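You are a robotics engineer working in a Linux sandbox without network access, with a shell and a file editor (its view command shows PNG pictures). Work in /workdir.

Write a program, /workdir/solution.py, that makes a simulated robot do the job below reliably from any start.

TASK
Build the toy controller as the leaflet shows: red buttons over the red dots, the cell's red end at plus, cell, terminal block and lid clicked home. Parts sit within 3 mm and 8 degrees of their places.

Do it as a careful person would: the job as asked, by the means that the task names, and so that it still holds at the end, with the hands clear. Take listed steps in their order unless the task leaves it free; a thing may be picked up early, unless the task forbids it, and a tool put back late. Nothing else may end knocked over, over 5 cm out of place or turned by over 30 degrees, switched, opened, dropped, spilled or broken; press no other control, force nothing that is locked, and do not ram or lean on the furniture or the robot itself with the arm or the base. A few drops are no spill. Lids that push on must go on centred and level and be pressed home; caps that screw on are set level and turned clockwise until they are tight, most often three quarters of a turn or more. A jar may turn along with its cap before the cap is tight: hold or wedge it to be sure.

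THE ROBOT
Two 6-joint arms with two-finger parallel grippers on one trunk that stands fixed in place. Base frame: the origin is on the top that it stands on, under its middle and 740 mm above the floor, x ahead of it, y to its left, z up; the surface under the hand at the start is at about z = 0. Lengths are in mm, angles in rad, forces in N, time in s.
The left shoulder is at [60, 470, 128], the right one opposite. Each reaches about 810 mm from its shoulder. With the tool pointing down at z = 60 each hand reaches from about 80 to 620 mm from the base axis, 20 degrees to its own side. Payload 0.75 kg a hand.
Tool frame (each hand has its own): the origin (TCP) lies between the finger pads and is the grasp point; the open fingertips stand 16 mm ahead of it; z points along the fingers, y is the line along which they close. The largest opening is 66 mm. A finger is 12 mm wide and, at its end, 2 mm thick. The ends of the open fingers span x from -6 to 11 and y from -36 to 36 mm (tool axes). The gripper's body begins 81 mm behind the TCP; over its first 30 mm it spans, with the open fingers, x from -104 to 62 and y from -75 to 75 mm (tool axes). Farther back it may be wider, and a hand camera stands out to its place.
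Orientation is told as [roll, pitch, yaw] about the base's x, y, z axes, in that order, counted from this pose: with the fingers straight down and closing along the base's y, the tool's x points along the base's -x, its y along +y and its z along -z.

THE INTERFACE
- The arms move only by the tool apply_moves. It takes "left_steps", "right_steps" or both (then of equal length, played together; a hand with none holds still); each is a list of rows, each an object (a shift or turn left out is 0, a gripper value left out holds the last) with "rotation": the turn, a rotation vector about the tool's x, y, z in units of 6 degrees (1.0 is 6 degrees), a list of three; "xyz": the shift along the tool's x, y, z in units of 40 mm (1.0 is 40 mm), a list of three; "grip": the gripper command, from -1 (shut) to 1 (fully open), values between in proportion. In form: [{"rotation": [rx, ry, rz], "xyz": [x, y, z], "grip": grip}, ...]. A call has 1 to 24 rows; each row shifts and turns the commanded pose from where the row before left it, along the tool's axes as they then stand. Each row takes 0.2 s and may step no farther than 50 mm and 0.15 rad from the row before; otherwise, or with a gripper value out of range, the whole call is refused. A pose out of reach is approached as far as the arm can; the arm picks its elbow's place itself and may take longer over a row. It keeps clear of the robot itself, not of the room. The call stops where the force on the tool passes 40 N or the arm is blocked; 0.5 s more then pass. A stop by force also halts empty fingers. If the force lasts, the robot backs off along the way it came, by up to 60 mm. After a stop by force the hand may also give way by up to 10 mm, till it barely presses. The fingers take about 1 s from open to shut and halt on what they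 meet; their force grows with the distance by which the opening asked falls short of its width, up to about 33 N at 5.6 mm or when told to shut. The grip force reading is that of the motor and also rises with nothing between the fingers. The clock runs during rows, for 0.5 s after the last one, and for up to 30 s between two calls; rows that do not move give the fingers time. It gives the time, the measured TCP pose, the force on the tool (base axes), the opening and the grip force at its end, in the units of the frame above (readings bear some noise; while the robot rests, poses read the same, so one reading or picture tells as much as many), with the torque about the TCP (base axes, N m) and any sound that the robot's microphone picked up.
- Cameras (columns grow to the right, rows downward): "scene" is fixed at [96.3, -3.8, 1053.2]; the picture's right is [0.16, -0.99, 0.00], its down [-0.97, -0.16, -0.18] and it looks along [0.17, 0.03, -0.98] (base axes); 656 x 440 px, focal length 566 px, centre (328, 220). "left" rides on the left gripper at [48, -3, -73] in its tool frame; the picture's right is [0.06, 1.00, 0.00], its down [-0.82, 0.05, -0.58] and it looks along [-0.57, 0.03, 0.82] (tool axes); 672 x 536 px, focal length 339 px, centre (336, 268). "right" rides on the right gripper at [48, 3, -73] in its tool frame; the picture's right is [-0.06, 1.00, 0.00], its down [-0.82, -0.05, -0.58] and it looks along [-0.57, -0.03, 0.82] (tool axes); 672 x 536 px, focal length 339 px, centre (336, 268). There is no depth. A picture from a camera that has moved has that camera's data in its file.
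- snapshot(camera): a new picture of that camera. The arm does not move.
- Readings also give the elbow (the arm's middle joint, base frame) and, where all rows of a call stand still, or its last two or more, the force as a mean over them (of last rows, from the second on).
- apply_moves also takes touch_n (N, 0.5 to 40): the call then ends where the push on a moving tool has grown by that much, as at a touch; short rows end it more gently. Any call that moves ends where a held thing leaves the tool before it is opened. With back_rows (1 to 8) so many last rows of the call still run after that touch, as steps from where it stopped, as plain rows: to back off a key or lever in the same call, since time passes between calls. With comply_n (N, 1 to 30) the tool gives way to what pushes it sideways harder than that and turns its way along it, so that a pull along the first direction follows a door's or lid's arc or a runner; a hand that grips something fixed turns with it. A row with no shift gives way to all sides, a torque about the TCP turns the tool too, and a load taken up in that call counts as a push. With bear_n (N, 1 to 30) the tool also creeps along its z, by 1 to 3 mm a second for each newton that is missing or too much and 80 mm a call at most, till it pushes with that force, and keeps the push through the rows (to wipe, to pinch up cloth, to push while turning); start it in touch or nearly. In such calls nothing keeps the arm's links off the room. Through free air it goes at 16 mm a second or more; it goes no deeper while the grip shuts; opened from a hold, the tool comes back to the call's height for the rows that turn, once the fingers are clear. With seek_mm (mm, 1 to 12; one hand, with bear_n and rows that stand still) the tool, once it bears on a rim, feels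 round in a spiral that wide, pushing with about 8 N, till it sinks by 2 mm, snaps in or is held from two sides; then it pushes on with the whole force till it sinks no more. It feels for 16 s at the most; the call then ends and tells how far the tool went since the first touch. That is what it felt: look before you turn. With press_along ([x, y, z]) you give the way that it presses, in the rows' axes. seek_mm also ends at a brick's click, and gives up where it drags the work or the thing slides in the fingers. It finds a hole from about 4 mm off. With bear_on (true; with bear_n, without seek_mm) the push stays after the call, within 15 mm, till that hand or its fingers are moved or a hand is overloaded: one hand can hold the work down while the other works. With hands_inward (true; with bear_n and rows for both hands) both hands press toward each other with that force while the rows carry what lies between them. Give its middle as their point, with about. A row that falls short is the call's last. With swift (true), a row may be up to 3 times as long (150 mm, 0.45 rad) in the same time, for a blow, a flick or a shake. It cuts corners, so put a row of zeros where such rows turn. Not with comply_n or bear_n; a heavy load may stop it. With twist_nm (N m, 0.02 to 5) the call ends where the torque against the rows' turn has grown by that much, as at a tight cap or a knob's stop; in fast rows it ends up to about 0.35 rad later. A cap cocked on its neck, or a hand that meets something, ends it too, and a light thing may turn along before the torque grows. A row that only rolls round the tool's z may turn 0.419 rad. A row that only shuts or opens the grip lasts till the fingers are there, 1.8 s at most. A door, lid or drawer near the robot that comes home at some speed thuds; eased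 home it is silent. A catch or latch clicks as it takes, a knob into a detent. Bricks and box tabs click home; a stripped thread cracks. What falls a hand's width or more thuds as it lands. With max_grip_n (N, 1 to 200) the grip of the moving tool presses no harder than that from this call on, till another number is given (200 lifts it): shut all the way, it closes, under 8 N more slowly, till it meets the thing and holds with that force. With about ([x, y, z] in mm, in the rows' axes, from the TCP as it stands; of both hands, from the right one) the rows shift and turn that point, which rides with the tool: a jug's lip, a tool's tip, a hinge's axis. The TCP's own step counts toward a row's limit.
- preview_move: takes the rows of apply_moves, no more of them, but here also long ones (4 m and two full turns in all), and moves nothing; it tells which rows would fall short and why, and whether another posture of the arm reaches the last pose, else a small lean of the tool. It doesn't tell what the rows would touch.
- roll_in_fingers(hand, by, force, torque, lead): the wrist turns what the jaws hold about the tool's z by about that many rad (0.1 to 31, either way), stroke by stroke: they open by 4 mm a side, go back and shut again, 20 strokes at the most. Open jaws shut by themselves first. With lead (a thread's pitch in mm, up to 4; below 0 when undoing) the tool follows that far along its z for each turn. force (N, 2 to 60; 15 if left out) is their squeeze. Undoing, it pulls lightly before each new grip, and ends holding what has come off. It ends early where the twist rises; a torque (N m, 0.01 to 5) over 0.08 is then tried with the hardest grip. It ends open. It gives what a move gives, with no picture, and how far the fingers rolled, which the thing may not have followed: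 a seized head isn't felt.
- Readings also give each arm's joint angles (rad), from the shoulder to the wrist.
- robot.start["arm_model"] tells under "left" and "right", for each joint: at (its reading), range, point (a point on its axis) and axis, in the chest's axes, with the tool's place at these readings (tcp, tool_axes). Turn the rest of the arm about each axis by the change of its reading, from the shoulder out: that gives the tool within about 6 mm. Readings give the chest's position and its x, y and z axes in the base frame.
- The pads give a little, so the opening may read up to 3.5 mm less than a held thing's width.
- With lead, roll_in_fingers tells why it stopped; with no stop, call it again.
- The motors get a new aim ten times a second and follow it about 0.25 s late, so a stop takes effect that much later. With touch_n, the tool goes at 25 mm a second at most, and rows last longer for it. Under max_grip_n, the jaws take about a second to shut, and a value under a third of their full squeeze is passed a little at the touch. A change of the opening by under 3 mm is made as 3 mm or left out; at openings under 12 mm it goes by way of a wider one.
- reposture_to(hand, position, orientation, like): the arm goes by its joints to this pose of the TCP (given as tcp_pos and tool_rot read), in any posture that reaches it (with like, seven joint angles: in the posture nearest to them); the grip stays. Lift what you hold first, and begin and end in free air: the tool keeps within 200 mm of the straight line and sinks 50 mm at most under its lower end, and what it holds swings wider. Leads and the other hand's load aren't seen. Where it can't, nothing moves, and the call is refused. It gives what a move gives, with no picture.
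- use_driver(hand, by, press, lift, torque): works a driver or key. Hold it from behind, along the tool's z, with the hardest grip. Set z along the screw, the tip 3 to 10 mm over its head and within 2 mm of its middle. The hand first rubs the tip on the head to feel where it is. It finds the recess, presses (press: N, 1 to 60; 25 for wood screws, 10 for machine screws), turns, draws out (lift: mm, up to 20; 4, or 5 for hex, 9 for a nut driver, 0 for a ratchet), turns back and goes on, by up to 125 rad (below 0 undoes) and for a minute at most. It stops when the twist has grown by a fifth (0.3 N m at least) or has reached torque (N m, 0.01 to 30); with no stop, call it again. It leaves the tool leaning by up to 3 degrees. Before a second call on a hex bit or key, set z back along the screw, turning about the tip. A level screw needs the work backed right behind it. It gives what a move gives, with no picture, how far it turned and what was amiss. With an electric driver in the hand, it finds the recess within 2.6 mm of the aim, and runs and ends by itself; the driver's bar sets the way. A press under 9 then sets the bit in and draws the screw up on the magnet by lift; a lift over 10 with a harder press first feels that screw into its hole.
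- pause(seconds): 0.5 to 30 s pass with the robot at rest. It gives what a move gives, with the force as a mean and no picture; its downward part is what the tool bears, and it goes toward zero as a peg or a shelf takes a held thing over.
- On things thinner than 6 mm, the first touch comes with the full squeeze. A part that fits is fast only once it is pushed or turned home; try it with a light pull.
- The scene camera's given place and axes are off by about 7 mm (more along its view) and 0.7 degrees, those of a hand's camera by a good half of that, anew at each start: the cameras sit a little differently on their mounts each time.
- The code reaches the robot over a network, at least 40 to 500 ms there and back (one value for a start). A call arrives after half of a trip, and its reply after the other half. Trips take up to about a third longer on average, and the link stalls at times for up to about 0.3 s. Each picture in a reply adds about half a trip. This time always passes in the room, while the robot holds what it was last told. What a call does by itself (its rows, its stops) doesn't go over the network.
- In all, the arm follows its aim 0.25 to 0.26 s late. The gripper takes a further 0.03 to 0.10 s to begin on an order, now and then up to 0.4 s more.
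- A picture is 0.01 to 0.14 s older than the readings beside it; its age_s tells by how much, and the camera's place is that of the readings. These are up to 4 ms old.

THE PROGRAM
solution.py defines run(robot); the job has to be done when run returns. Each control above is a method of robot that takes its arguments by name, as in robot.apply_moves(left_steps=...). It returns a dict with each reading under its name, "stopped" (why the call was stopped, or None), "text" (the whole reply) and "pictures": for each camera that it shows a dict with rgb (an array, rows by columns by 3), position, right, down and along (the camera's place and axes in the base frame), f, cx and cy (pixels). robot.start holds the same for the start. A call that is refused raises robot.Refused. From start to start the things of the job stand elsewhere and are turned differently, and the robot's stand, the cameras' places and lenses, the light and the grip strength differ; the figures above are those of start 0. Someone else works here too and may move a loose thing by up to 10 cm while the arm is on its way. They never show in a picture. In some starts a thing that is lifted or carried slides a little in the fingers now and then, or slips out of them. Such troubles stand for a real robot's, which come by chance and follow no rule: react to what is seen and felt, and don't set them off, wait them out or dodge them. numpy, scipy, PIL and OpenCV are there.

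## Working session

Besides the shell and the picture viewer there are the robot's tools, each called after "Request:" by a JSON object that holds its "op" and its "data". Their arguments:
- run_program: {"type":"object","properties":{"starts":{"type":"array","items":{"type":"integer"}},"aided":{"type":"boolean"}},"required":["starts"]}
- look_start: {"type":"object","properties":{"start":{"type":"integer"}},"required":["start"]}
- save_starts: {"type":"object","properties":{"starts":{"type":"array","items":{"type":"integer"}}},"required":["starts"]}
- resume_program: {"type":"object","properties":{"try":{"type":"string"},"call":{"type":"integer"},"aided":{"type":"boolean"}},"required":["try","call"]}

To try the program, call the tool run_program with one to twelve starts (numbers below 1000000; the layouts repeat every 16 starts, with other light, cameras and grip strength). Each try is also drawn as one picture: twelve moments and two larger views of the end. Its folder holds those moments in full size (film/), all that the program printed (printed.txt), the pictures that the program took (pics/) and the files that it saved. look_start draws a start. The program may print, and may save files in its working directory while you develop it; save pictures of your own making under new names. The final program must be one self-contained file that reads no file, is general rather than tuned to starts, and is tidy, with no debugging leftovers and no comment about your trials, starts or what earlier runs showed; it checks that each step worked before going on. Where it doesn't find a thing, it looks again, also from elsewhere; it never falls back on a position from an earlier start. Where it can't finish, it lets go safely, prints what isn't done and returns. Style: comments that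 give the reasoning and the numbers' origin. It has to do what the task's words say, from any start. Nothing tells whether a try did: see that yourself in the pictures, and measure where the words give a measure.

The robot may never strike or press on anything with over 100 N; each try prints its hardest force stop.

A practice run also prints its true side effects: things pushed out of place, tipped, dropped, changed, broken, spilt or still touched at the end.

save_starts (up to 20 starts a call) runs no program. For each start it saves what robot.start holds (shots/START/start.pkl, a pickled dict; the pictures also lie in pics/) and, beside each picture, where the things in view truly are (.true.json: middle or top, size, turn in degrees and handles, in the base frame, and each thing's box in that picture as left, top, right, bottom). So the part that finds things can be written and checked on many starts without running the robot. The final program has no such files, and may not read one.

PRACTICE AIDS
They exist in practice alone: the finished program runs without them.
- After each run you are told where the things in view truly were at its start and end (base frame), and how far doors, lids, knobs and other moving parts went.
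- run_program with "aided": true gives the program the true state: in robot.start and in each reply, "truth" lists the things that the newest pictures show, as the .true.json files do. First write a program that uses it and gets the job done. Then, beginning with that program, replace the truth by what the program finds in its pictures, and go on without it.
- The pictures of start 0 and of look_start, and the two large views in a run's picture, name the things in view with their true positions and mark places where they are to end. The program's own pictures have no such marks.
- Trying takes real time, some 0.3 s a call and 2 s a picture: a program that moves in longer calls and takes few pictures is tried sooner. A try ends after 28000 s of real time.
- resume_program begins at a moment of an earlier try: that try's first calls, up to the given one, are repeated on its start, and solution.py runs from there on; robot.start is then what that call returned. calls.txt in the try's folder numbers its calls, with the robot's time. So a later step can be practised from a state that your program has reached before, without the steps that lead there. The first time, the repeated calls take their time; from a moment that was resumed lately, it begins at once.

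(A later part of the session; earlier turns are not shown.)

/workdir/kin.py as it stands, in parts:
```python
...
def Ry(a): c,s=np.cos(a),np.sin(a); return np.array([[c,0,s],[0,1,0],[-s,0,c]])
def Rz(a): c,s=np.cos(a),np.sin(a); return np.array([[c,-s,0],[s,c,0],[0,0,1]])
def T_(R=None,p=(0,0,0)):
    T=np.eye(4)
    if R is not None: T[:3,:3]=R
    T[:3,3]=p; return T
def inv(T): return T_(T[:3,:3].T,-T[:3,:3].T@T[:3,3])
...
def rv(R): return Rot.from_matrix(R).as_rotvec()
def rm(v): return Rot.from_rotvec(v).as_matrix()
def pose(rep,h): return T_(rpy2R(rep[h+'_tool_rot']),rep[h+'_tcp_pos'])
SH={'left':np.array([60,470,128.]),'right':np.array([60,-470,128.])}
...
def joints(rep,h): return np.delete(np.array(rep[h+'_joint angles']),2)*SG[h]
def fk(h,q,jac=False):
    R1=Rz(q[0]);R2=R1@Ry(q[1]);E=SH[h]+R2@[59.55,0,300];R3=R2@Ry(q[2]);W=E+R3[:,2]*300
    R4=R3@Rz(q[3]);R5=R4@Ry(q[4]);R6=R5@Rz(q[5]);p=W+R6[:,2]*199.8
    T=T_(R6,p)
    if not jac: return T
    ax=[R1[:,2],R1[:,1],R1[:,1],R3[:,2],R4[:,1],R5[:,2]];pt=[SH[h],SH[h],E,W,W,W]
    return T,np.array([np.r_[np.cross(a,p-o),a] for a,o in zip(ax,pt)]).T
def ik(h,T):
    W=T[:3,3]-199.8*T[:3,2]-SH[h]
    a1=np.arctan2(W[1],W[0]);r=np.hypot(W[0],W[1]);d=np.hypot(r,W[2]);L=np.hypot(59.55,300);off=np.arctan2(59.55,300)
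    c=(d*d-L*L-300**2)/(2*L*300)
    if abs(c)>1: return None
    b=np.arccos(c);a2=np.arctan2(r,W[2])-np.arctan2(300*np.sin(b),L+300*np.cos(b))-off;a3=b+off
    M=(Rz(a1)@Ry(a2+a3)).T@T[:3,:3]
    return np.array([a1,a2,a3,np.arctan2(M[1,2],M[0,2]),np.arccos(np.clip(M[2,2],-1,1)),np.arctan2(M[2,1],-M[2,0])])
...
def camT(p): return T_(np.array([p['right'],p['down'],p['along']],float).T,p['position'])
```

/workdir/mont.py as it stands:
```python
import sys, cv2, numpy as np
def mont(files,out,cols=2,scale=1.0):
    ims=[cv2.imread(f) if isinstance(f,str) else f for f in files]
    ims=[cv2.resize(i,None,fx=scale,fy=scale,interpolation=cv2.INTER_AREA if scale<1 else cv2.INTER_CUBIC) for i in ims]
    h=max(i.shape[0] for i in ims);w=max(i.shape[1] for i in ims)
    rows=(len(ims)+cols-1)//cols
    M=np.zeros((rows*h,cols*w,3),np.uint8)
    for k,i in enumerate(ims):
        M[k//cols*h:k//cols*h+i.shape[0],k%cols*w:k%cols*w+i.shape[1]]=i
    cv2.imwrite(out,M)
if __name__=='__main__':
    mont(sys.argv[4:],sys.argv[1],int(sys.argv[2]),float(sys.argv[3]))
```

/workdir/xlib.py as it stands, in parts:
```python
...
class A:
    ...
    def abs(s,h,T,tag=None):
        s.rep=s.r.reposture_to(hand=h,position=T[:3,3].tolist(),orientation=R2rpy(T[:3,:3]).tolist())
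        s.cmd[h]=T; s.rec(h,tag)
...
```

View /workdir/v/b.png

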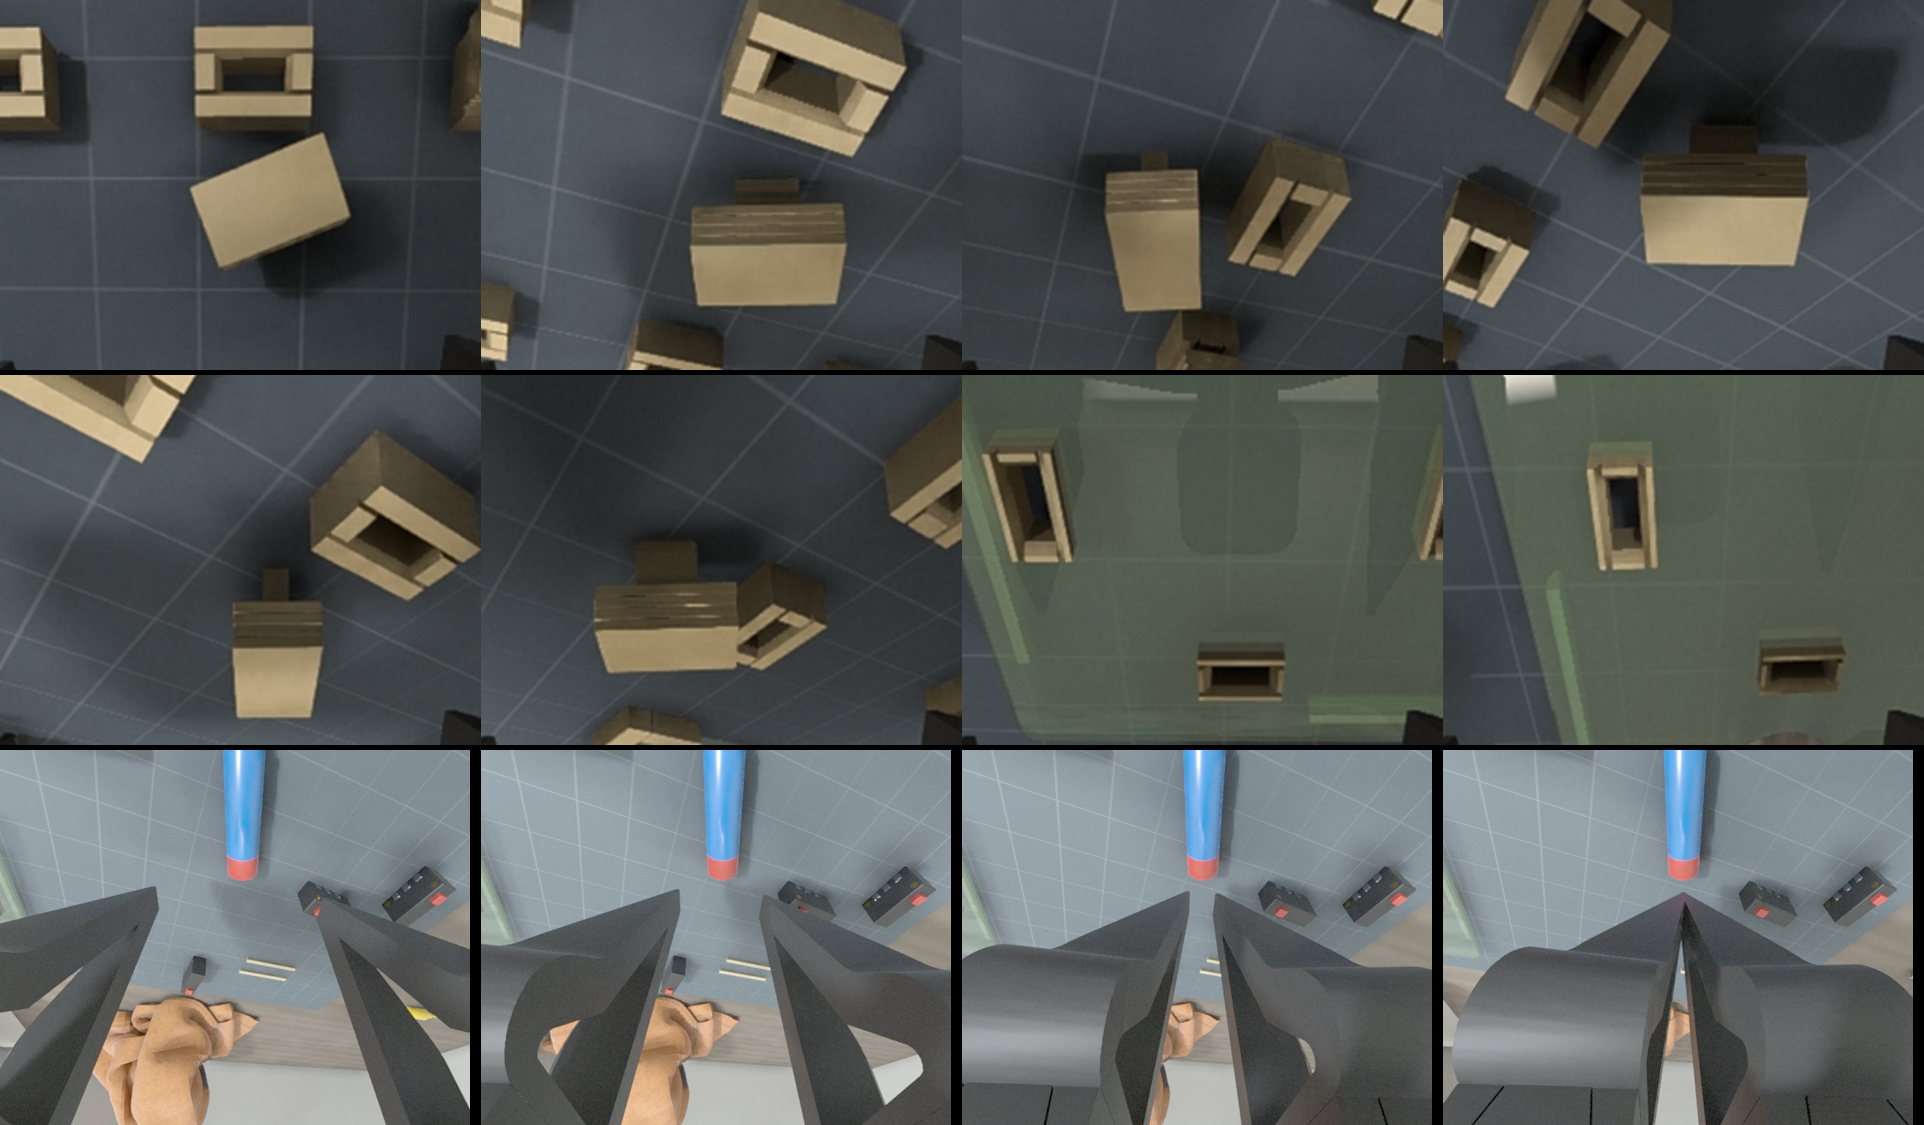

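```bash
cd /workdir
cat > grid.py <<'E'
import cv2
from kin import *
F,CX,CY=339.,336.,268.
def rays(uv): return np.c_[(uv[:,0]-CX)/F,(uv[:,1]-CY)/F,np.ones(len(uv))]
def proj(C,P):
    Q=(P-C[:3,3])@C[:3,:3]; return np.c_[Q[:,0]/Q[:,2]*F+CX,Q[:,1]/Q[:,2]*F+CY]
def onplane(C,uv,z):
    d=rays(uv)@C[:3,:3].T; return C[:3,3]+d*((z-C[2,3])/d[:,2])[:,None]
def ridges(rgb,s=1.3):
    f=rgb.astype(np.float32)+6
    g=cv2.GaussianBlur(np.log(f.sum(2)),(0,0),s)
    gx=cv2.Sobel(g,-1,1,0,ksize=1)/2;gy=cv2.Sobel(g,-1,0,1,ksize=1)/2
    xx=cv2.Sobel(g,-1,2,0,ksize=1);yy=cv2.Sobel(g,-1,0,2,ksize=1);xy=cv2.Sobel(gx,-1,0,1,ksize=1)/2
    lam=(xx+yy)/2-np.hypot((xx-yy)/2,xy)
    a,b=cv2.GaussianBlur((yy-xx)*-np.minimum(lam,0),(0,0),2.5),cv2.GaussianBlur(-2*xy*-np.minimum(lam,0),(0,0),2.5)
    th=np.arctan2(b,a)/2;nx,ny=np.cos(th),np.sin(th)
    cur=xx*nx*nx+2*xy*nx*ny+yy*ny*ny
    t=-(gx*nx+gy*ny)/np.minimum(cur,-1e-6)
    sm=np.log(cv2.GaussianBlur(f,(0,0),2))
    blue=(sm[...,2]-sm[...,0]>0.1)&(sm[...,2]-sm[...,0]<0.6)&(sm[...,2]-sm[...,1]>0.0)
    blue=cv2.erode(blue.astype(np.uint8),np.ones((7,7),np.uint8))>0
    m=(cur<-0.008)&(np.abs(t)<0.55)&blue
    n,lab,st,_=cv2.connectedComponentsWithStats(m.astype(np.uint8))
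    m&=st[lab,4]>=12
    v,u=np.nonzero(m)
    return np.c_[u+0.5+(t*nx)[m],v+0.5+(t*ny)[m]],np.c_[nx[m],ny[m]]
def gridfit(rgb,C,pitch=20.,z=11.,dbg=False):
    uv,n=ridges(rgb)
    if len(uv)<150: return None
    P=onplane(C,uv,z);keep=(np.linalg.norm(P-C[:3,3],axis=1)<3*(C[2,3]-z))&((rays(uv)@C[2,:3])<0);uv,n=uv[keep],n[keep]
    r=rays(uv);N=np.cross(r,np.c_[-n[:,1],n[:,0],np.zeros(len(n))]);N/=np.linalg.norm(N,axis=1)[:,None]
    R=C[:3,:3];W=N@R.T
    R=Rz(-np.angle(np.exp(4j*np.arctan2(W[:,1],W[:,0])).sum())/4)@R
    for sc in(.12,.08,.05,.03,.02,.02):
        W=N@R.T;fam=(np.abs(W[:,1])>np.abs(W[:,0])).astype(int) # axis that is constant along the line
        d=np.eye(3)[1-fam];e=(W*d).sum(1);J=np.cross(W,d);w=1/(1+(e/sc)**2)**2
        R=rm(-np.linalg.solve((J.T*w)@J+1e-3*np.eye(3),(J.T*w)@e))@R
    k=np.abs(e)<0.08;uv,r,fam=uv[k],r[k],fam[k]
    d=r@R.T;g=d[np.arange(len(d)),fam]/-d[:,2];w=1/(1+(d[:,:2]**2).sum(1)/d[:,2]**2)**2
    hs=(C[2,3]-z)*np.exp(np.linspace(-.2,.2,161))
    S=[(np.exp(2j*np.pi*np.outer(hs,g[fam==a])/pitch)*w[fam==a]).sum(1) for a in(0,1)]
    i=np.argmax(np.abs(S[0])+np.abs(S[1]));p=np.array([-np.angle(S[0][i])*pitch/2/np.pi,-np.angle(S[1][i])*pitch/2/np.pi,hs[i]])
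    ax=np.eye(3)[fam];ii=np.arange(len(r))
    for sc in(6,4,2,1,.7,.5,.5):
        d=r@R.T;t=p[2]/-d[:,2];X=d*t[:,None];c=X[ii,fam]+p[fam];e=c-np.round(c/pitch)*pitch
        G=ax-np.c_[0*t,0*t,d[ii,fam]/d[:,2]];px=F/t/np.linalg.norm((G@R)[:,:2],axis=1)
        J=np.c_[np.cross(X,G),G]*px[:,None];e=e*px;w=1/(1+(e/sc)**2)**2
        H=(J.T*w)@J;x=-np.linalg.solve(H,(J.T*w)@e);R=rm(x[:3])@R;p=p+x[3:]
    inl=np.abs(e)<1
    out=T_(R,p+[0,0,z]),inl.sum(),len(e),e[inl].std(),np.sqrt(np.diag(np.linalg.inv(H)))*e[inl].std()*2
    return out+(uv,e) if dbg else out
if __name__=='__main__':
    np.set_printoptions(suppress=True,linewidth=200)
    L=pickle.load(open('runs/005_start0/log.pkl','rb'))
    for k,e in enumerate([e for e in L if e['pic'] is not None]):
        C=camT(e['pic']);t0=time.time();o=gridfit(e['pic']['rgb'],C)
        if o is None: print(k,None);continue
        G=o[0];D=rv(G[:3,:3]@C[:3,:3].T)
        print(k,e['h'],np.degrees(D).round(2),round(C[2,3]),(G[2,3]-C[2,3]).round(1),o[1],o[2],o[3].round(2),np.degrees(o[4][:3]).round(2),o[4][3:].round(2),round(time.time()-t0,2))
E
python3 grid.py
```

```text
0 left [ 2.6  -3.19 -1.97] 199 -9.0 1663 1670 0.23 [0.01 0.02 0.01] [0.07 0.07 0.03] 0.06
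1 left [ 2.63 -2.92 -2.85] 129 -5.3 907 933 0.26 [0.03 0.05 0.02] [0.12 0.06 0.12] 0.03
2 left [ 2.28 -3.34 -2.92] 160 -1.7 1618 1621 0.25 [0.01 0.02 0.  ] [0.06 0.04 0.02] 0.03
3 left [ 5.23 -1.03 -3.53] 149 1.4 172 219 0.26 [0.02 0.11 0.02] [0.28 0.12 0.16] 0.02
4 left [ 2.93 -2.73 -3.5 ] 155 -10.2 2391 2391 0.23 [0.01 0.01 0.01] [0.03 0.04 0.02] 0.03
5 left [-0.1  -4.65 -2.18] 119 -14.8 192 246 0.37 [0.07 0.18 0.11] [0.29 0.52 0.46] 0.02
6 left [ 2.5  -2.9  -0.88] 158 -8.5 2506 2506 0.24 [0.01 0.02 0.01] [0.04 0.03 0.04] 0.04
7 left [ 3.23 -1.83 -2.72] 105 -5.5 815 854 0.17 [0.02 0.02 0.01] [0.05 0.03 0.05] 0.03
8 left [ 2.95 -3.02 -2.33] 119 -5.3 592 594 0.21 [0.02 0.05 0.05] [0.13 0.11 0.09] 0.02
9 left [ 2.77 -0.43 -3.52] 139 -4.6 2336 2376 0.18 [0.02 0.01 0.01] [0.03 0.03 0.02] 0.03
10 left [ 3.01  0.1  -3.91] 119 -3.3 1548 1571 0.22 [0.02 0.01 0.01] [0.05 0.04 0.06] 0.03
11 None
12 left [ 3.3  -1.96 -3.83] 108 -4.1 2305 2370 0.16 [0.02 0.01 0.  ] [0.01 0.03 0.02] 0.03
13 left [ 2.99 -0.78 -3.38] 147 -4.8 4190 4254 0.24 [0.02 0.01 0.  ] [0.03 0.04 0.02] 0.04
14 left [ 2.89 -0.17 -4.12] 106 -4.4 3139 3180 0.21 [0.01 0.01 0.01] [0.02 0.02 0.02] 0.04
15 left [ 2.32 -1.96 -3.91] 116 -5.0 3141 3170 0.25 [0.02 0.01 0.01] [0.02 0.03 0.03] 0.04
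16 left [ 2.68 -2.09 -3.24] 142 -8.0 6481 6545 0.29 [0.01 0.01 0.  ] [0.02 0.02 0.01] 0.06
17 left [ 1.94 -2.89 -3.89] 92 -3.9 2989 3046 0.29 [0.01 0.02 0.01] [0.02 0.03 0.03] 0.04
18 left [ 2.94 -2.13 -3.53] 114 -4.5 3002 3079 0.25 [0.01 0.02 0.01] [0.04 0.03 0.03] 0.03
19 left [ 2.89 -1.88 -3.03] 142 -2.4 4973 5167 0.25 [0.01 0.01 0.  ] [0.02 0.02 0.01] 0.05
20 left [ 2.91 -2.19 -3.5 ] 123 -6.3 4270 4366 0.3 [0.01 0.01 0.01] [0.02 0.03 0.02] 0.04
21 left [ 2.94 -2.22 -3.5 ] 122 -6.2 3963 4144 0.31 [0.01 0.02 0.01] [0.03 0.03 0.02] 0.04
22 left [ 2.97 -2.21 -3.48] 122 -6.2 3961 4087 0.3 [0.01 0.02 0.01] [0.03 0.03 0.02] 0.04
23 left [ 2.96 -2.21 -3.49] 122 -6.2 4035 4201 0.3 [0.01 0.01 0.01] [0.03 0.03 0.02] 0.04
24 left [ 2.96 -2.19 -3.49] 122 -6.2 4147 4351 0.3 [0.01 0.01 0.01] [0.03 0.03 0.02] 0.04
25 right [-1.63  1.23  2.32] 110 -1.6 1087 1087 0.12 [0.02 0.02 0.01] [0.04 0.05 0.05] 0.03
26 right [-0.34  0.38  3.26] 114 -2.1 1132 1132 0.17 [0.01 0.01 0.01] [0.04 0.02 0.03] 0.03
27 right [-1.88  1.12  2.09] 138 -0.5 3111 3134 0.23 [0.01 0.01 0.  ] [0.03 0.02 0.01] 0.04
28 right [-0.22  0.06  3.28] 140 -0.8 3165 3260 0.26 [0.01 0.01 0.01] [0.04 0.04 0.02] 0.03
29 right [0.04 1.18 3.09] 150 1.3 2199 2207 0.26 [0.01 0.01 0.01] [0.04 0.05 0.02] 0.03
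30 right [-0.75  1.35  2.87] 135 1.4 1939 1939 0.17 [0.01 0.01 0.  ] [0.03 0.02 0.04] 0.03
31 right [1.04 1.5  2.99] 134 1.8 4841 4868 0.32 [0.01 0.01 0.  ] [0.02 0.03 0.01] 0.04
32 right [-2.09  0.1   1.83] 99 -2.5 2633 2704 0.24 [0.01 0.01 0.01] [0.02 0.03 0.02] 0.03
33 right [0.98 0.14 3.37] 101 -3.0 2026 2027 0.18 [0.01 0.01 0.01] [0.02 0.02 0.02] 0.03
34 right [-1.55  2.03  1.92] 97 -1.7 3505 3514 0.19 [0.01 0.   0.  ] [0.01 0.01 0.01] 0.04
35 right [-2.31 -0.65  1.39] 86 -3.4 2586 2607 0.24 [0.01 0.01 0.01] [0.01 0.02 0.02] 0.03
36 right [ 1.53 -0.22  3.17] 87 -2.6 1180 1180 0.18 [0.01 0.01 0.01] [0.02 0.03 0.02] 0.03
```

```bash
cd /workdir; cat > t1.py <<'E'
from grid import *
from scipy.optimize import least_squares
np.set_printoptions(suppress=True,linewidth=200,precision=3)
L=[e for e in pickle.load(open('runs/005_start0/log.pkl','rb')) if e['pic'] is not None]
for h,ks in (('left',(0,2,4,6,13,15,16,17,19,20)),('right',(27,28,29,30,31,32,34,35))):
    D=[]
    for k in ks:
        e=L[k];o=gridfit(e['pic']['rgb'],camT(e['pic']),dbg=True);uv=o[5][np.abs(o[6])<1.2][::3];G=o[0]
        P=onplane(G,uv,11)[:,:2];r=np.round(P/20)*20;fam=np.abs(P-r).argmin(1);D.append((G,uv,fam,r[np.arange(len(r)),fam]))
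    def res(x,m):
        out=[];c=x[:5]*m
        for i,(G,uv,fam,val) in enumerate(D):
            y=x[5+6*i:11+6*i];C=T_(rm(y[:3])@G[:3,:3],G[:3,3]+y[3:])
            n=(uv-[CX+c[1],CY+c[2]])/(F+c[0]);r2=(n**2).sum(1)[:,None];n=n*(1+c[3]*r2+c[4]*r2**2)
            P=onplane(C,n*F+[CX,CY],11);out.append((P[np.arange(len(P)),fam]-val)*F/np.linalg.norm(P-C[:3,3],axis=1))
        return np.r_[np.concatenate(out),x[:5]*1e-4]
    for m in([0,0,0,0,0],[1,1,1,0,0],[1,1,1,1,0],[1,1,1,1,1]):
        s=least_squares(res,np.zeros(5+6*len(D)),args=(np.array(m),),loss='soft_l1',f_scale=.3,x_scale='jac');print(h,s.x[:5],s.fun.std())
E
python3 t1.py
```

```text
left [0. 0. 0. 0. 0.] 0.2595766192712298
left [ 1.598 -0.694  1.071  0.    -0.   ] 0.25532216922310735
left [ 1.628 -0.661  1.07  -0.    -0.   ] 0.2550586642764433
left [ 1.584 -0.669  1.167 -0.003  0.002] 0.25325254044669565
right [0. 0. 0. 0. 0.] 0.24466550172532048
right [ 1.181 -0.011  1.789 -0.     0.   ] 0.24158206706040733
right [ 1.265 -0.043  1.918 -0.001 -0.   ] 0.23914351052013375
right [ 1.277 -0.04   1.915 -0.001 -0.   ] 0.23914211135815097
```

```bash
cd /workdir; cat > t2.py <<'E'
from grid import *
from scipy.optimize import least_squares
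np.set_printoptions(suppress=True,linewidth=200,precision=2)
X={}
A=[e for r in('004','005') for e in pickle.load(open(f'runs/{r}_start0/log.pkl','rb')) if e['pic'] is not None]
for h in SH:
    M=[inv(pose(e['rep'],h))@camT(e['pic']) for e in A if e['h']==h]
    for i in range(16):
        d=pickle.load(open(f'shots/{i}/start.pkl','rb'));M.append(inv(pose(d,h))@camT(d['pictures'][h]))
    M=np.array(M);X[h]=T_(Rot.from_matrix(M[:,:3,:3]).mean().as_matrix(),M[:,:3,3].mean(0));print(X[h].round(4).tolist(),M[:,:3,3].std(0))
pickle.dump(X,open('X.pkl','wb'))
for h in SH:
    D=[]
    for e in A:
        if e['h']!=h:continue
        C=camT(e['pic']);C[:3,:3]=Rot.from_matrix(C[:3,:3]).as_matrix();o=gridfit(e['pic']['rgb'],C)
        if o is None or o[1]<500 or o[1]<.9*o[2] or o[4][3:].max()>.13: continue
        D.append((ik(h,C@inv(X[h])),ik(h,pose(e['rep'],h)),joints(e['rep'],h),o[0],e['tag']))
    pickle.dump(D,open(f'D_{h}.pkl','wb'))
    print(h,len(D),'cam-tcp',1e3*np.std([d[0]-d[1] for d in D],0),'cam-j',1e3*np.std([d[0]-d[2] for d in D],0),'tcp-j',1e3*np.std([d[1]-d[2] for d in D],0))
D=pickle.load(open('D_left.pkl','rb'))
for q,q1,q2,G,tag in D[:24]:
    if tag[0]=='look':break
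    C=fk('left',q)@X['left'];C1=fk('left',q1)@X['left'];G=G.copy();Y=T_(Rz(.045))@G
    print(tag,np.degrees(rv(G[:3,:3]@C[:3,:3].T)),(Y[:3,3]-C[:3,3]),(Y[:3,3]-C1[:3,3]))
E
python3 t2.py
```

```text
[[0.0607, -0.8166, -0.574, 47.7761], [0.9982, 0.0498, 0.0346, -2.594], [0.0003, -0.5751, 0.8181, -73.836], [0.0, 0.0, 0.0, 1.0]] [0.42 0.41 0.24]
[[-0.0589, -0.8167, -0.574, 47.683], [0.9983, -0.0483, -0.0337, 2.7362], [-0.0002, -0.575, 0.8181, -73.4079], [0.0, 0.0, 0.0, 1.0]] [0.44 0.43 0.26]
left 40 cam-tcp [1.03 1.06 1.81 1.78 1.77 2.28] cam-j [1.03 1.28 2.07 1.89 1.83 2.4 ] tcp-j [0.59 0.98 1.31 1.26 1.23 1.19]
right 12 cam-tcp [0.66 1.11 2.06 1.01 1.73 1.89] cam-j [1.1  0.96 1.94 1.6  1.95 2.72] tcp-j [0.82 0.49 1.52 1.29 1.25 1.21]
('lin', 0, 4) [ 2.63 -3.07 -2.4 ] [-261.5   -37.29   -8.77] [-261.67  -36.93   -8.74]
('lin', 0, -6) [ 2.56 -3.02 -2.44] [-241.3   -36.55   -8.78] [-241.57  -36.46   -9.04]
('lin', 1, 12) [ 2.59 -3.04 -2.54] [-240.95  -56.35   -8.73] [-241.23  -55.97   -8.28]
('lin', 1, 4) [ 2.66 -3.01 -2.43] [-240.64  -56.62   -8.87] [-240.95  -56.4    -8.54]
('lin', 2, 12) [ 2.61 -3.07 -2.38] [-241.47  -36.81   -8.83] [-241.62  -36.41   -8.89]
('j', 0, 4) [ 2.7  -3.   -2.42] [-261.44  -37.57   -8.95] [-261.88  -37.14   -8.63]
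('j', 2, 4) [ 2.46 -3.11 -2.54] [-241.82  -35.98   -8.64] [-241.9   -35.57   -8.5 ]
('j', 2, -2) [ 2.55 -3.08 -2.4 ] [-241.38  -36.27   -8.58] [-241.4   -36.34   -8.49]
('j', 3, -2) [ 2.57 -3.11 -2.45] [-241.57  -36.52   -8.88] [-241.59  -36.52   -8.65]
('j', 4, 4) [ 2.5  -3.18 -2.52] [-240.95  -56.23   -8.7 ] [-241.26  -55.77   -8.49]
('j', 5, -2) [ 2.68 -3.02 -2.36] [-241.26  -36.98   -9.13] [-240.94  -36.68   -8.63]
```

```bash
cd /workdir; cat > t3.py <<'E'
from grid import *
from scipy.optimize import least_squares
np.set_printoptions(suppress=True,linewidth=200,precision=2)
X=pickle.load(open('X.pkl','rb'))
def grav(h,q):
    T,J=fk(h,q,True);W=T[:3,3]-199.8*T[:3,2];E=SH[h]+Rz(q[0])@Ry(q[1])@[59.55,0,300]
    pts=[((SH[h]+E)/2,.8,2),((E+W)/2,.7,3),(W+T[:3,2]*90,.9,6)];piv=[SH[h],SH[h],E,W,W,W];tau=np.zeros(6)
    for p,m,n in pts:
        for j in range(n): tau[j]+=J[3:,j]@np.cross(p-piv[j],[0,0,-9.81*m])/1000
    return tau
def model(h,q,tau,x):
    qq=q+x[:6]*1e-3+x[6:12]*tau*1e-3
    T=fk(h,qq);B=T_(rm(x[12:15]*1e-3));B[:3,3]=SH[h]-B[:3,:3]@SH[h]+x[15:18]
    return B@T@X[h]@T_(rm(x[18:21]*1e-3),x[21:24])
if __name__=='__main__':
  for h in SH:
    D=pickle.load(open(f'D_{h}.pkl','rb'));Q=[(d[0]+d[1]+2*d[2])/4 for d in D];TAU=[grav(h,q) for q in Q]
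    def res(x,sig,wrap=True):
        out=[]
        for q,tau,d in zip(Q,TAU,D):
            M=T_(Rz(x[24]*1e-3),[x[25],x[26],0])@model(h,q,tau,x);e=M[:3,3]-d[3][:3,3];e[:2]=(e[:2]+10)%20-10 if wrap else 0
            out.append(np.r_[rv(M[:3,:3]@d[3][:3,:3].T)*1e3,e*3])
        return np.r_[np.ravel(out),x[:24]/sig]
    for name,sig in(('off',[50]*6+[1e-3]*12+[1e-3]*6),('off+he',[50]*6+[1e-3]*12+[10]*3+[4]*3),('off+he+grav',[50]*6+[20]*6+[1e-3]*6+[10]*3+[4]*3),('all',[50]*6+[20]*6+[20]*3+[4]*3+[10]*3+[4]*3)):
        sig=np.array(sig,float);s=least_squares(res,np.zeros(27),args=(sig,False));best=None
        for a in(-7,0,7):
            for b in(-7,0,7):
                x=s.x.copy();x[25:]=a,b;c=(res(x,sig)**2).sum()
                if best is None or c<best[0]:best=c,x
        s=least_squares(res,best[1],args=(sig,),loss='soft_l1',f_scale=2)
        r=s.fun[:-24].reshape(-1,6);print(h,name,r.std(0)/[1,1,1,3,3,3]);print('   ',s.x[:6],s.x[6:12],s.x[12:18],s.x[18:24],s.x[24:])
E
python3 t3.py
```

```text
left off [4.57 3.71 3.05 1.5  1.22 0.57]
    [ 0.22  6.08 11.28 69.9  -2.85  5.85] [-0.  0.  0. -0. -0. -0.] [ 0. -0. -0. -0.  0. -0.] [-0. -0. -0. -0. -0.  0.] [-18.18  -9.04   1.95]
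left off+he [2.55 2.5  1.45 0.46 0.53 0.67]
    [-0.03  4.12  6.89 68.52  5.68  6.39] [-0.  0.  0. -0. -0.  0.] [ 0. -0. -0.  0. -0.  0.] [-4.37 -3.32 -1.43 -1.56 -1.28  2.09] [-18.22  -9.04   3.06]
left off+he+grav [2.   1.97 1.28 0.44 0.63 0.65]
    [  0.06   0.78 -11.56  68.67   4.73   6.89] [-0.    0.22  6.23 -4.33 -7.88  0.  ] [ 0. -0. -0. -0. -0.  0.] [-4.53 -3.52 -1.53 -1.6  -1.28  2.13] [-17.49  -8.84   2.46]
left all [1.74 1.73 1.59 0.36 0.43 0.29]
    [-0.1  -0.03  7.4  63.12  5.31  6.53] [ 0.    0.36  0.87 -3.09 -2.05  0.  ] [ 2.25 -6.19 -0.    0.   -0.   -0.13] [-3.53 -3.82 -1.77 -1.52 -1.5   2.31] [-19.62  -8.21   3.27]
right off [1.98 1.62 2.71 2.19 2.23 1.58]
    [  0.11   4.78  -4.56   9.52  22.54 -51.63] [ 0. -0. -0. -0. -0.  0.] [ 0.  0.  0. -0. -0. -0.] [-0.  0.  0.  0. -0. -0.] [ 2.63 -0.08  3.16]
right off+he [2.19 0.92 1.54 0.43 0.39 0.62]
    [  0.03  -1.69  -1.33   8.92  26.32 -51.12] [0. 0. 0. 0. 0. 0.] [ 0.  0. -0. -0. -0. -0.] [-0.49  3.58 -0.38  1.74 -4.01  0.22] [1.06 2.38 3.91]
right off+he+grav [2.02 1.07 1.49 0.42 0.39 0.61]
    [  0.06  -3.71  -4.01   8.92  26.04 -51.18] [-0.    0.12  1.22  1.65 -0.95 -0.  ] [ 0.  0. -0. -0. -0. -0.] [-0.57  3.55 -0.4   1.74 -4.09  0.29] [0.99 2.58 4.13]
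right all [1.53 1.13 1.17 0.25 0.29 0.34]
    [ -0.27  -6.74  -4.76   2.68  27.43 -51.08] [0.   0.27 1.09 0.55 2.22 0.  ] [ 3.18  6.12  0.   -0.   -0.   -0.5 ] [-0.47  2.73 -0.9   1.6  -4.06  0.2 ] [-0.44  2.1   5.05]
```

```bash
cd /workdir
cat > t4.py <<'E'
from t3 import *
from mont import mont
A=[e for e in pickle.load(open(f'runs/005_start0/log.pkl','rb')) if e['pic'] is not None]
A+=[e for e in pickle.load(open(f'runs/004_start0/log.pkl','rb')) if e['pic'] is not None][24:26]
PX={'left':np.r_[-0.1,-0.03,7.4,63.12,5.31,6.53,0,0.36,0.87,-3.09,-2.05,0,2.25,-6.19,0,0,0,-0.13,-3.53,-3.82,-1.77,-1.52,-1.5,2.31,-19.62,-8.21,3.27],
'right':np.r_[-0.27,-6.74,-4.76,2.68,27.43,-51.08,0,0.27,1.09,0.55,2.22,0,3.18,6.12,0,0,0,-0.5,-0.47,2.73,-0.9,1.6,-4.06,0.2,-0.44,2.1,5.05]}
V=[]
for e in A:
    h=e['h'];q=(ik(h,pose(e['rep'],h))+joints(e['rep'],h))/2;x=PX[h]
    M=T_(Rz(x[24]*1e-3),[x[25],x[26],0])@model(h,q,grav(h,q),x)
    o=gridfit(e['pic']['rgb'],M);good=False
    if o is not None and o[1]>500:
        G=o[0];G[:2,3]+=np.round((M[:2,3]-G[:2,3])/20)*20
        if np.linalg.norm(G[:3,3]-M[:3,3])<2.5: M=G;good=True
    V.append(dict(rgb=e['pic']['rgb'],C=M,h=h,good=good,tag=e['tag']))
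pickle.dump(V,open('V0.pkl','wb'))
print([k for k,v in enumerate(V) if not v['good']])
def dots(v):
    f=v['rgb'].astype(float);m=(f[...,0]>1.7*f[...,1])&(f[...,0]>40)&(f[...,2]>.7*f[...,1])
    n,l,st,c=cv2.connectedComponentsWithStats(m.astype(np.uint8));return c[1:][st[1:,4]>30]+.5
for h,ks in(('left',(0,1,2,3,4,6,37,38)),('right',(29,30))):
    D=[(V[k]['C'],u) for k in ks for u in dots(V[k])];P=np.array([onplane(C,u[None],14)[0] for C,u in D]);used=np.zeros(len(P),bool)
    for i in range(len(P)):
        m=np.linalg.norm(P-P[i],axis=1)<3
        if used[i] or m.sum()<2: continue
        used|=m;s=least_squares(lambda p:np.ravel([proj(D[j][0],p[None])[0]-D[j][1] for j in np.nonzero(m)[0]]),P[i],loss='soft_l1',f_scale=.5)
        print(h,s.x,m.sum(),s.fun.std().round(2))
E
python3 t4.py
```

```text
[3, 5, 11]
left [280.31 -68.06  13.39] 2 0.12
left [280.19  -7.91  13.49] 6 0.28
left [280.16  48.36  13.41] 8 0.47
left [280.21 108.7   13.09] 5 0.09
left [310.11 -37.89  14.15] 5 0.8
left [310.36  78.5   13.35] 7 0.24
left [332.27 159.72  27.83] 3 0.05
left [366.23 223.51  19.08] 2 0.12
left [256.15 -13.56  21.31] 3 1.13
left [250.49 -37.69  14.43] 3 0.28
left [250.32  78.28  14.21] 3 0.18
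left [331.36 157.34  30.34] 2 0.12
right [280.31  47.52  15.15] 2 0.05
right [280.12  -7.92  14.32] 2 0.14
right [279.76 -68.08  12.69] 2 0.12
right [310.17 -38.03  15.18] 2 0.36
```

```bash
cd /workdir; cat > ortho.py <<'E'
from grid import *
from mont import mont
def ortho(v,O,xr,yr,z,s=10,step=5):
    """picture on the plane z of frame O; columns = O's x, rows = -O's y"""
    X,Y=np.meshgrid(np.arange(xr[0]*s,xr[1]*s)/s,-np.arange(-yr[1]*s,-yr[0]*s)/s)
    P=np.c_[X.ravel(),Y.ravel(),np.full(X.size,z)]@O[:3,:3].T+O[:3,3];u=(proj(v['C'],P)-.5).astype(np.float32).reshape(*X.shape,2)
    im=cv2.remap(v['rgb'][:,:,::-1],u[...,0],u[...,1],cv2.INTER_CUBIC)
    im=np.clip(im*(235/np.percentile(im,99)),0,255).astype(np.uint8)
    for x in range(int(np.ceil(xr[0]/step))*step,xr[1],step):
        for y in range(int(np.ceil(yr[0]/step))*step,yr[1],step): cv2.circle(im,(int((x-xr[0])*s),int((yr[1]-y)*s)),1,(255,0,255),-1)
        if x%10==0: cv2.putText(im,str(x),(int((x-xr[0])*s)-8,12),0,.45,(0,255,255),1)
    for y in range(int(np.ceil(yr[0]/10))*10,yr[1],10): cv2.putText(im,str(y),(0,int((yr[1]-y)*s)+4),0,.45,(0,255,255),1)
    return im
B=T_(Rz(-np.pi/2),[280.2,20.2,0])
E
python3 - <<'E'
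from ortho import *
V=pickle.load(open('V0.pkl','rb'))
for k in(2,4,6,29,30): print(k,(inv(B)@V[k]['C'])[:3,3].round())
mont([ortho(V[k],B,(-105,105),(-50,50),18,9) for k in(2,6)],'v/a.png',1)
E
```

```text
2 [  3. -30. 158.]
4 [-28.   8. 145.]
6 [  7.  16. 150.]
29 [ 48.  14. 151.]
30 [ 80.  20. 136.]
```

View /workdir/v/a.png

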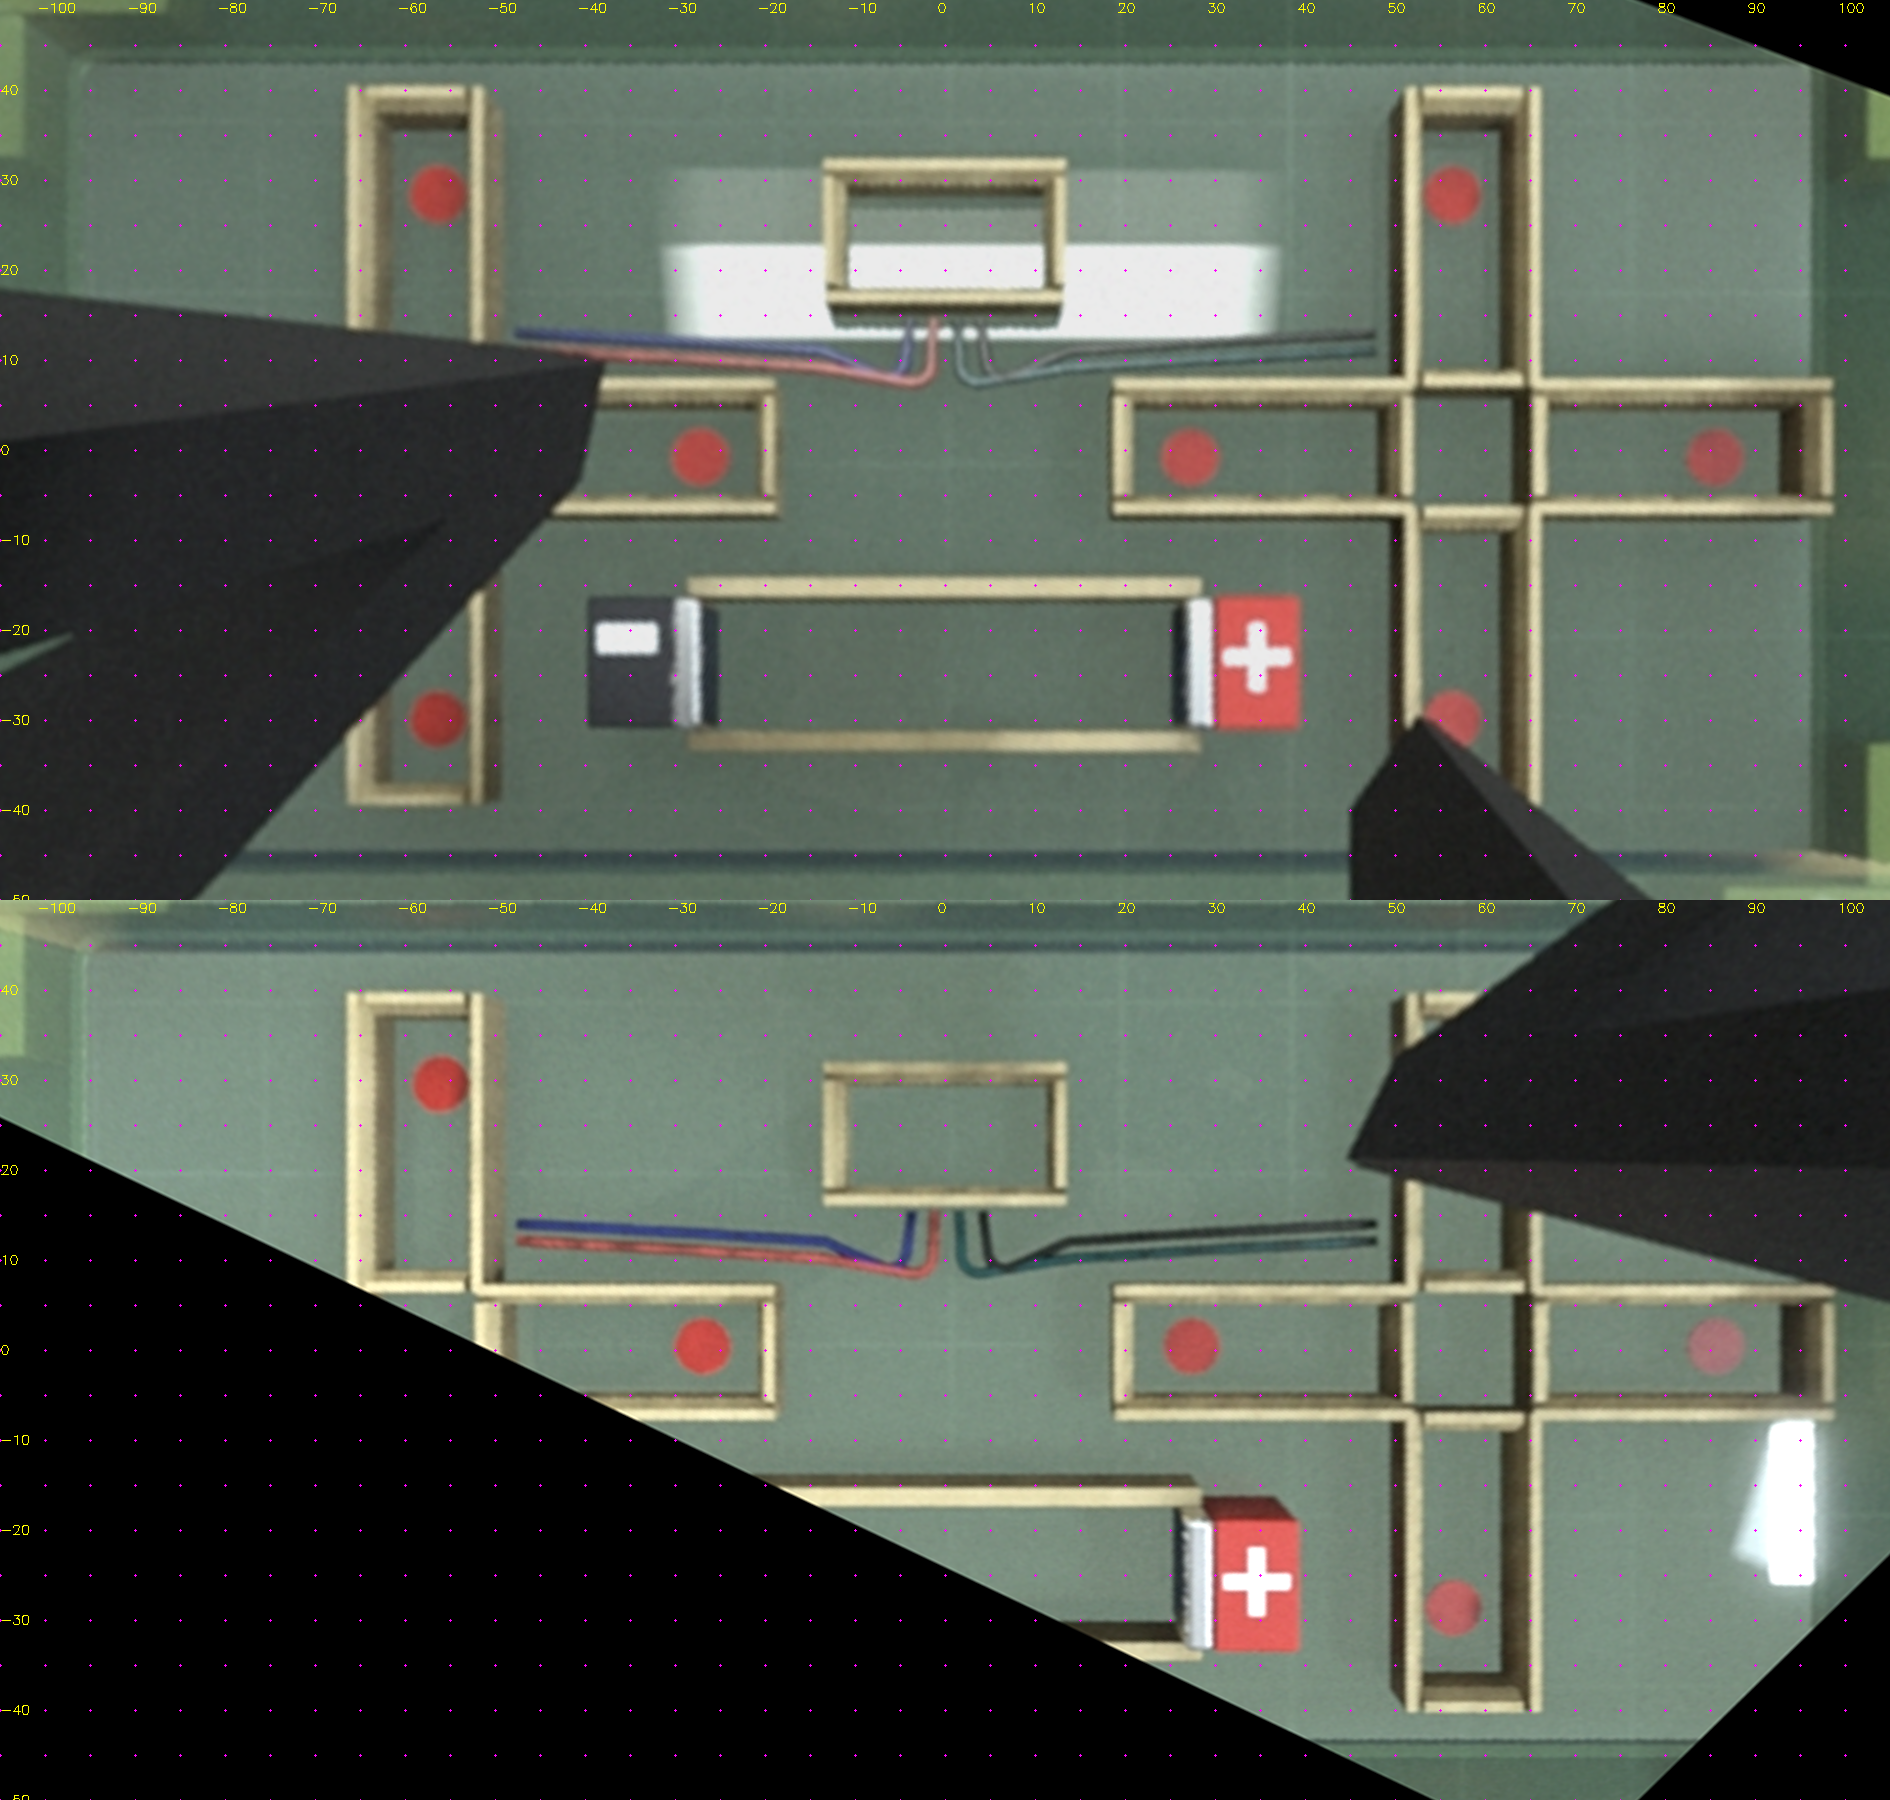

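```bash
cd /workdir; python3 - <<'E'
from ortho import *
from t3 import X
V=pickle.load(open('V0.pkl','rb'))
HE={'left':X['left']@T_(rm(np.r_[-3.53,-3.82,-1.77]*1e-3),[-1.52,-1.5,2.31]),'right':X['right']@T_(rm(np.r_[-0.47,2.73,-0.9]*1e-3),[1.6,-4.06,0.2])}
ims=[]
O=T_(np.array([[1,0,0],[0,0,-1],[0,-1,0.]]).T)
for k,op in((19,66),(21,33),(34,66)):
    v=V[k];rgb=cv2.LUT(v['rgb'],(255*(np.arange(256)/255)**.5).astype('uint8'))
    for s in(1,-1): ims.append(ortho(dict(rgb=rgb,C=HE[v['h']]),O,(-20,25),(-22,50),s*op/2,7))
mont(ims,'v/a.png',6)
Lf=T_(Rz(np.radians(-89)),[428,18,0])
for k in(27,28,29): print(k,(inv(Lf)@V[k]['C'])[:3,3].round())
mont([ortho(V[k],Lf,(-108,108),(-54,54),20,4.4) for k in(27,28)],'v/b.png',2)
a=cv2.imread('v/a.png');b=cv2.imread('v/b.png');cv2.imwrite('v/a.png',np.vstack([a[:,:1890],b[:,:1890]]))
E
```

```text
27 [ 38.  -1. 137.]
28 [ 64.  26. 139.]
29 [  44. -135.  151.]
```

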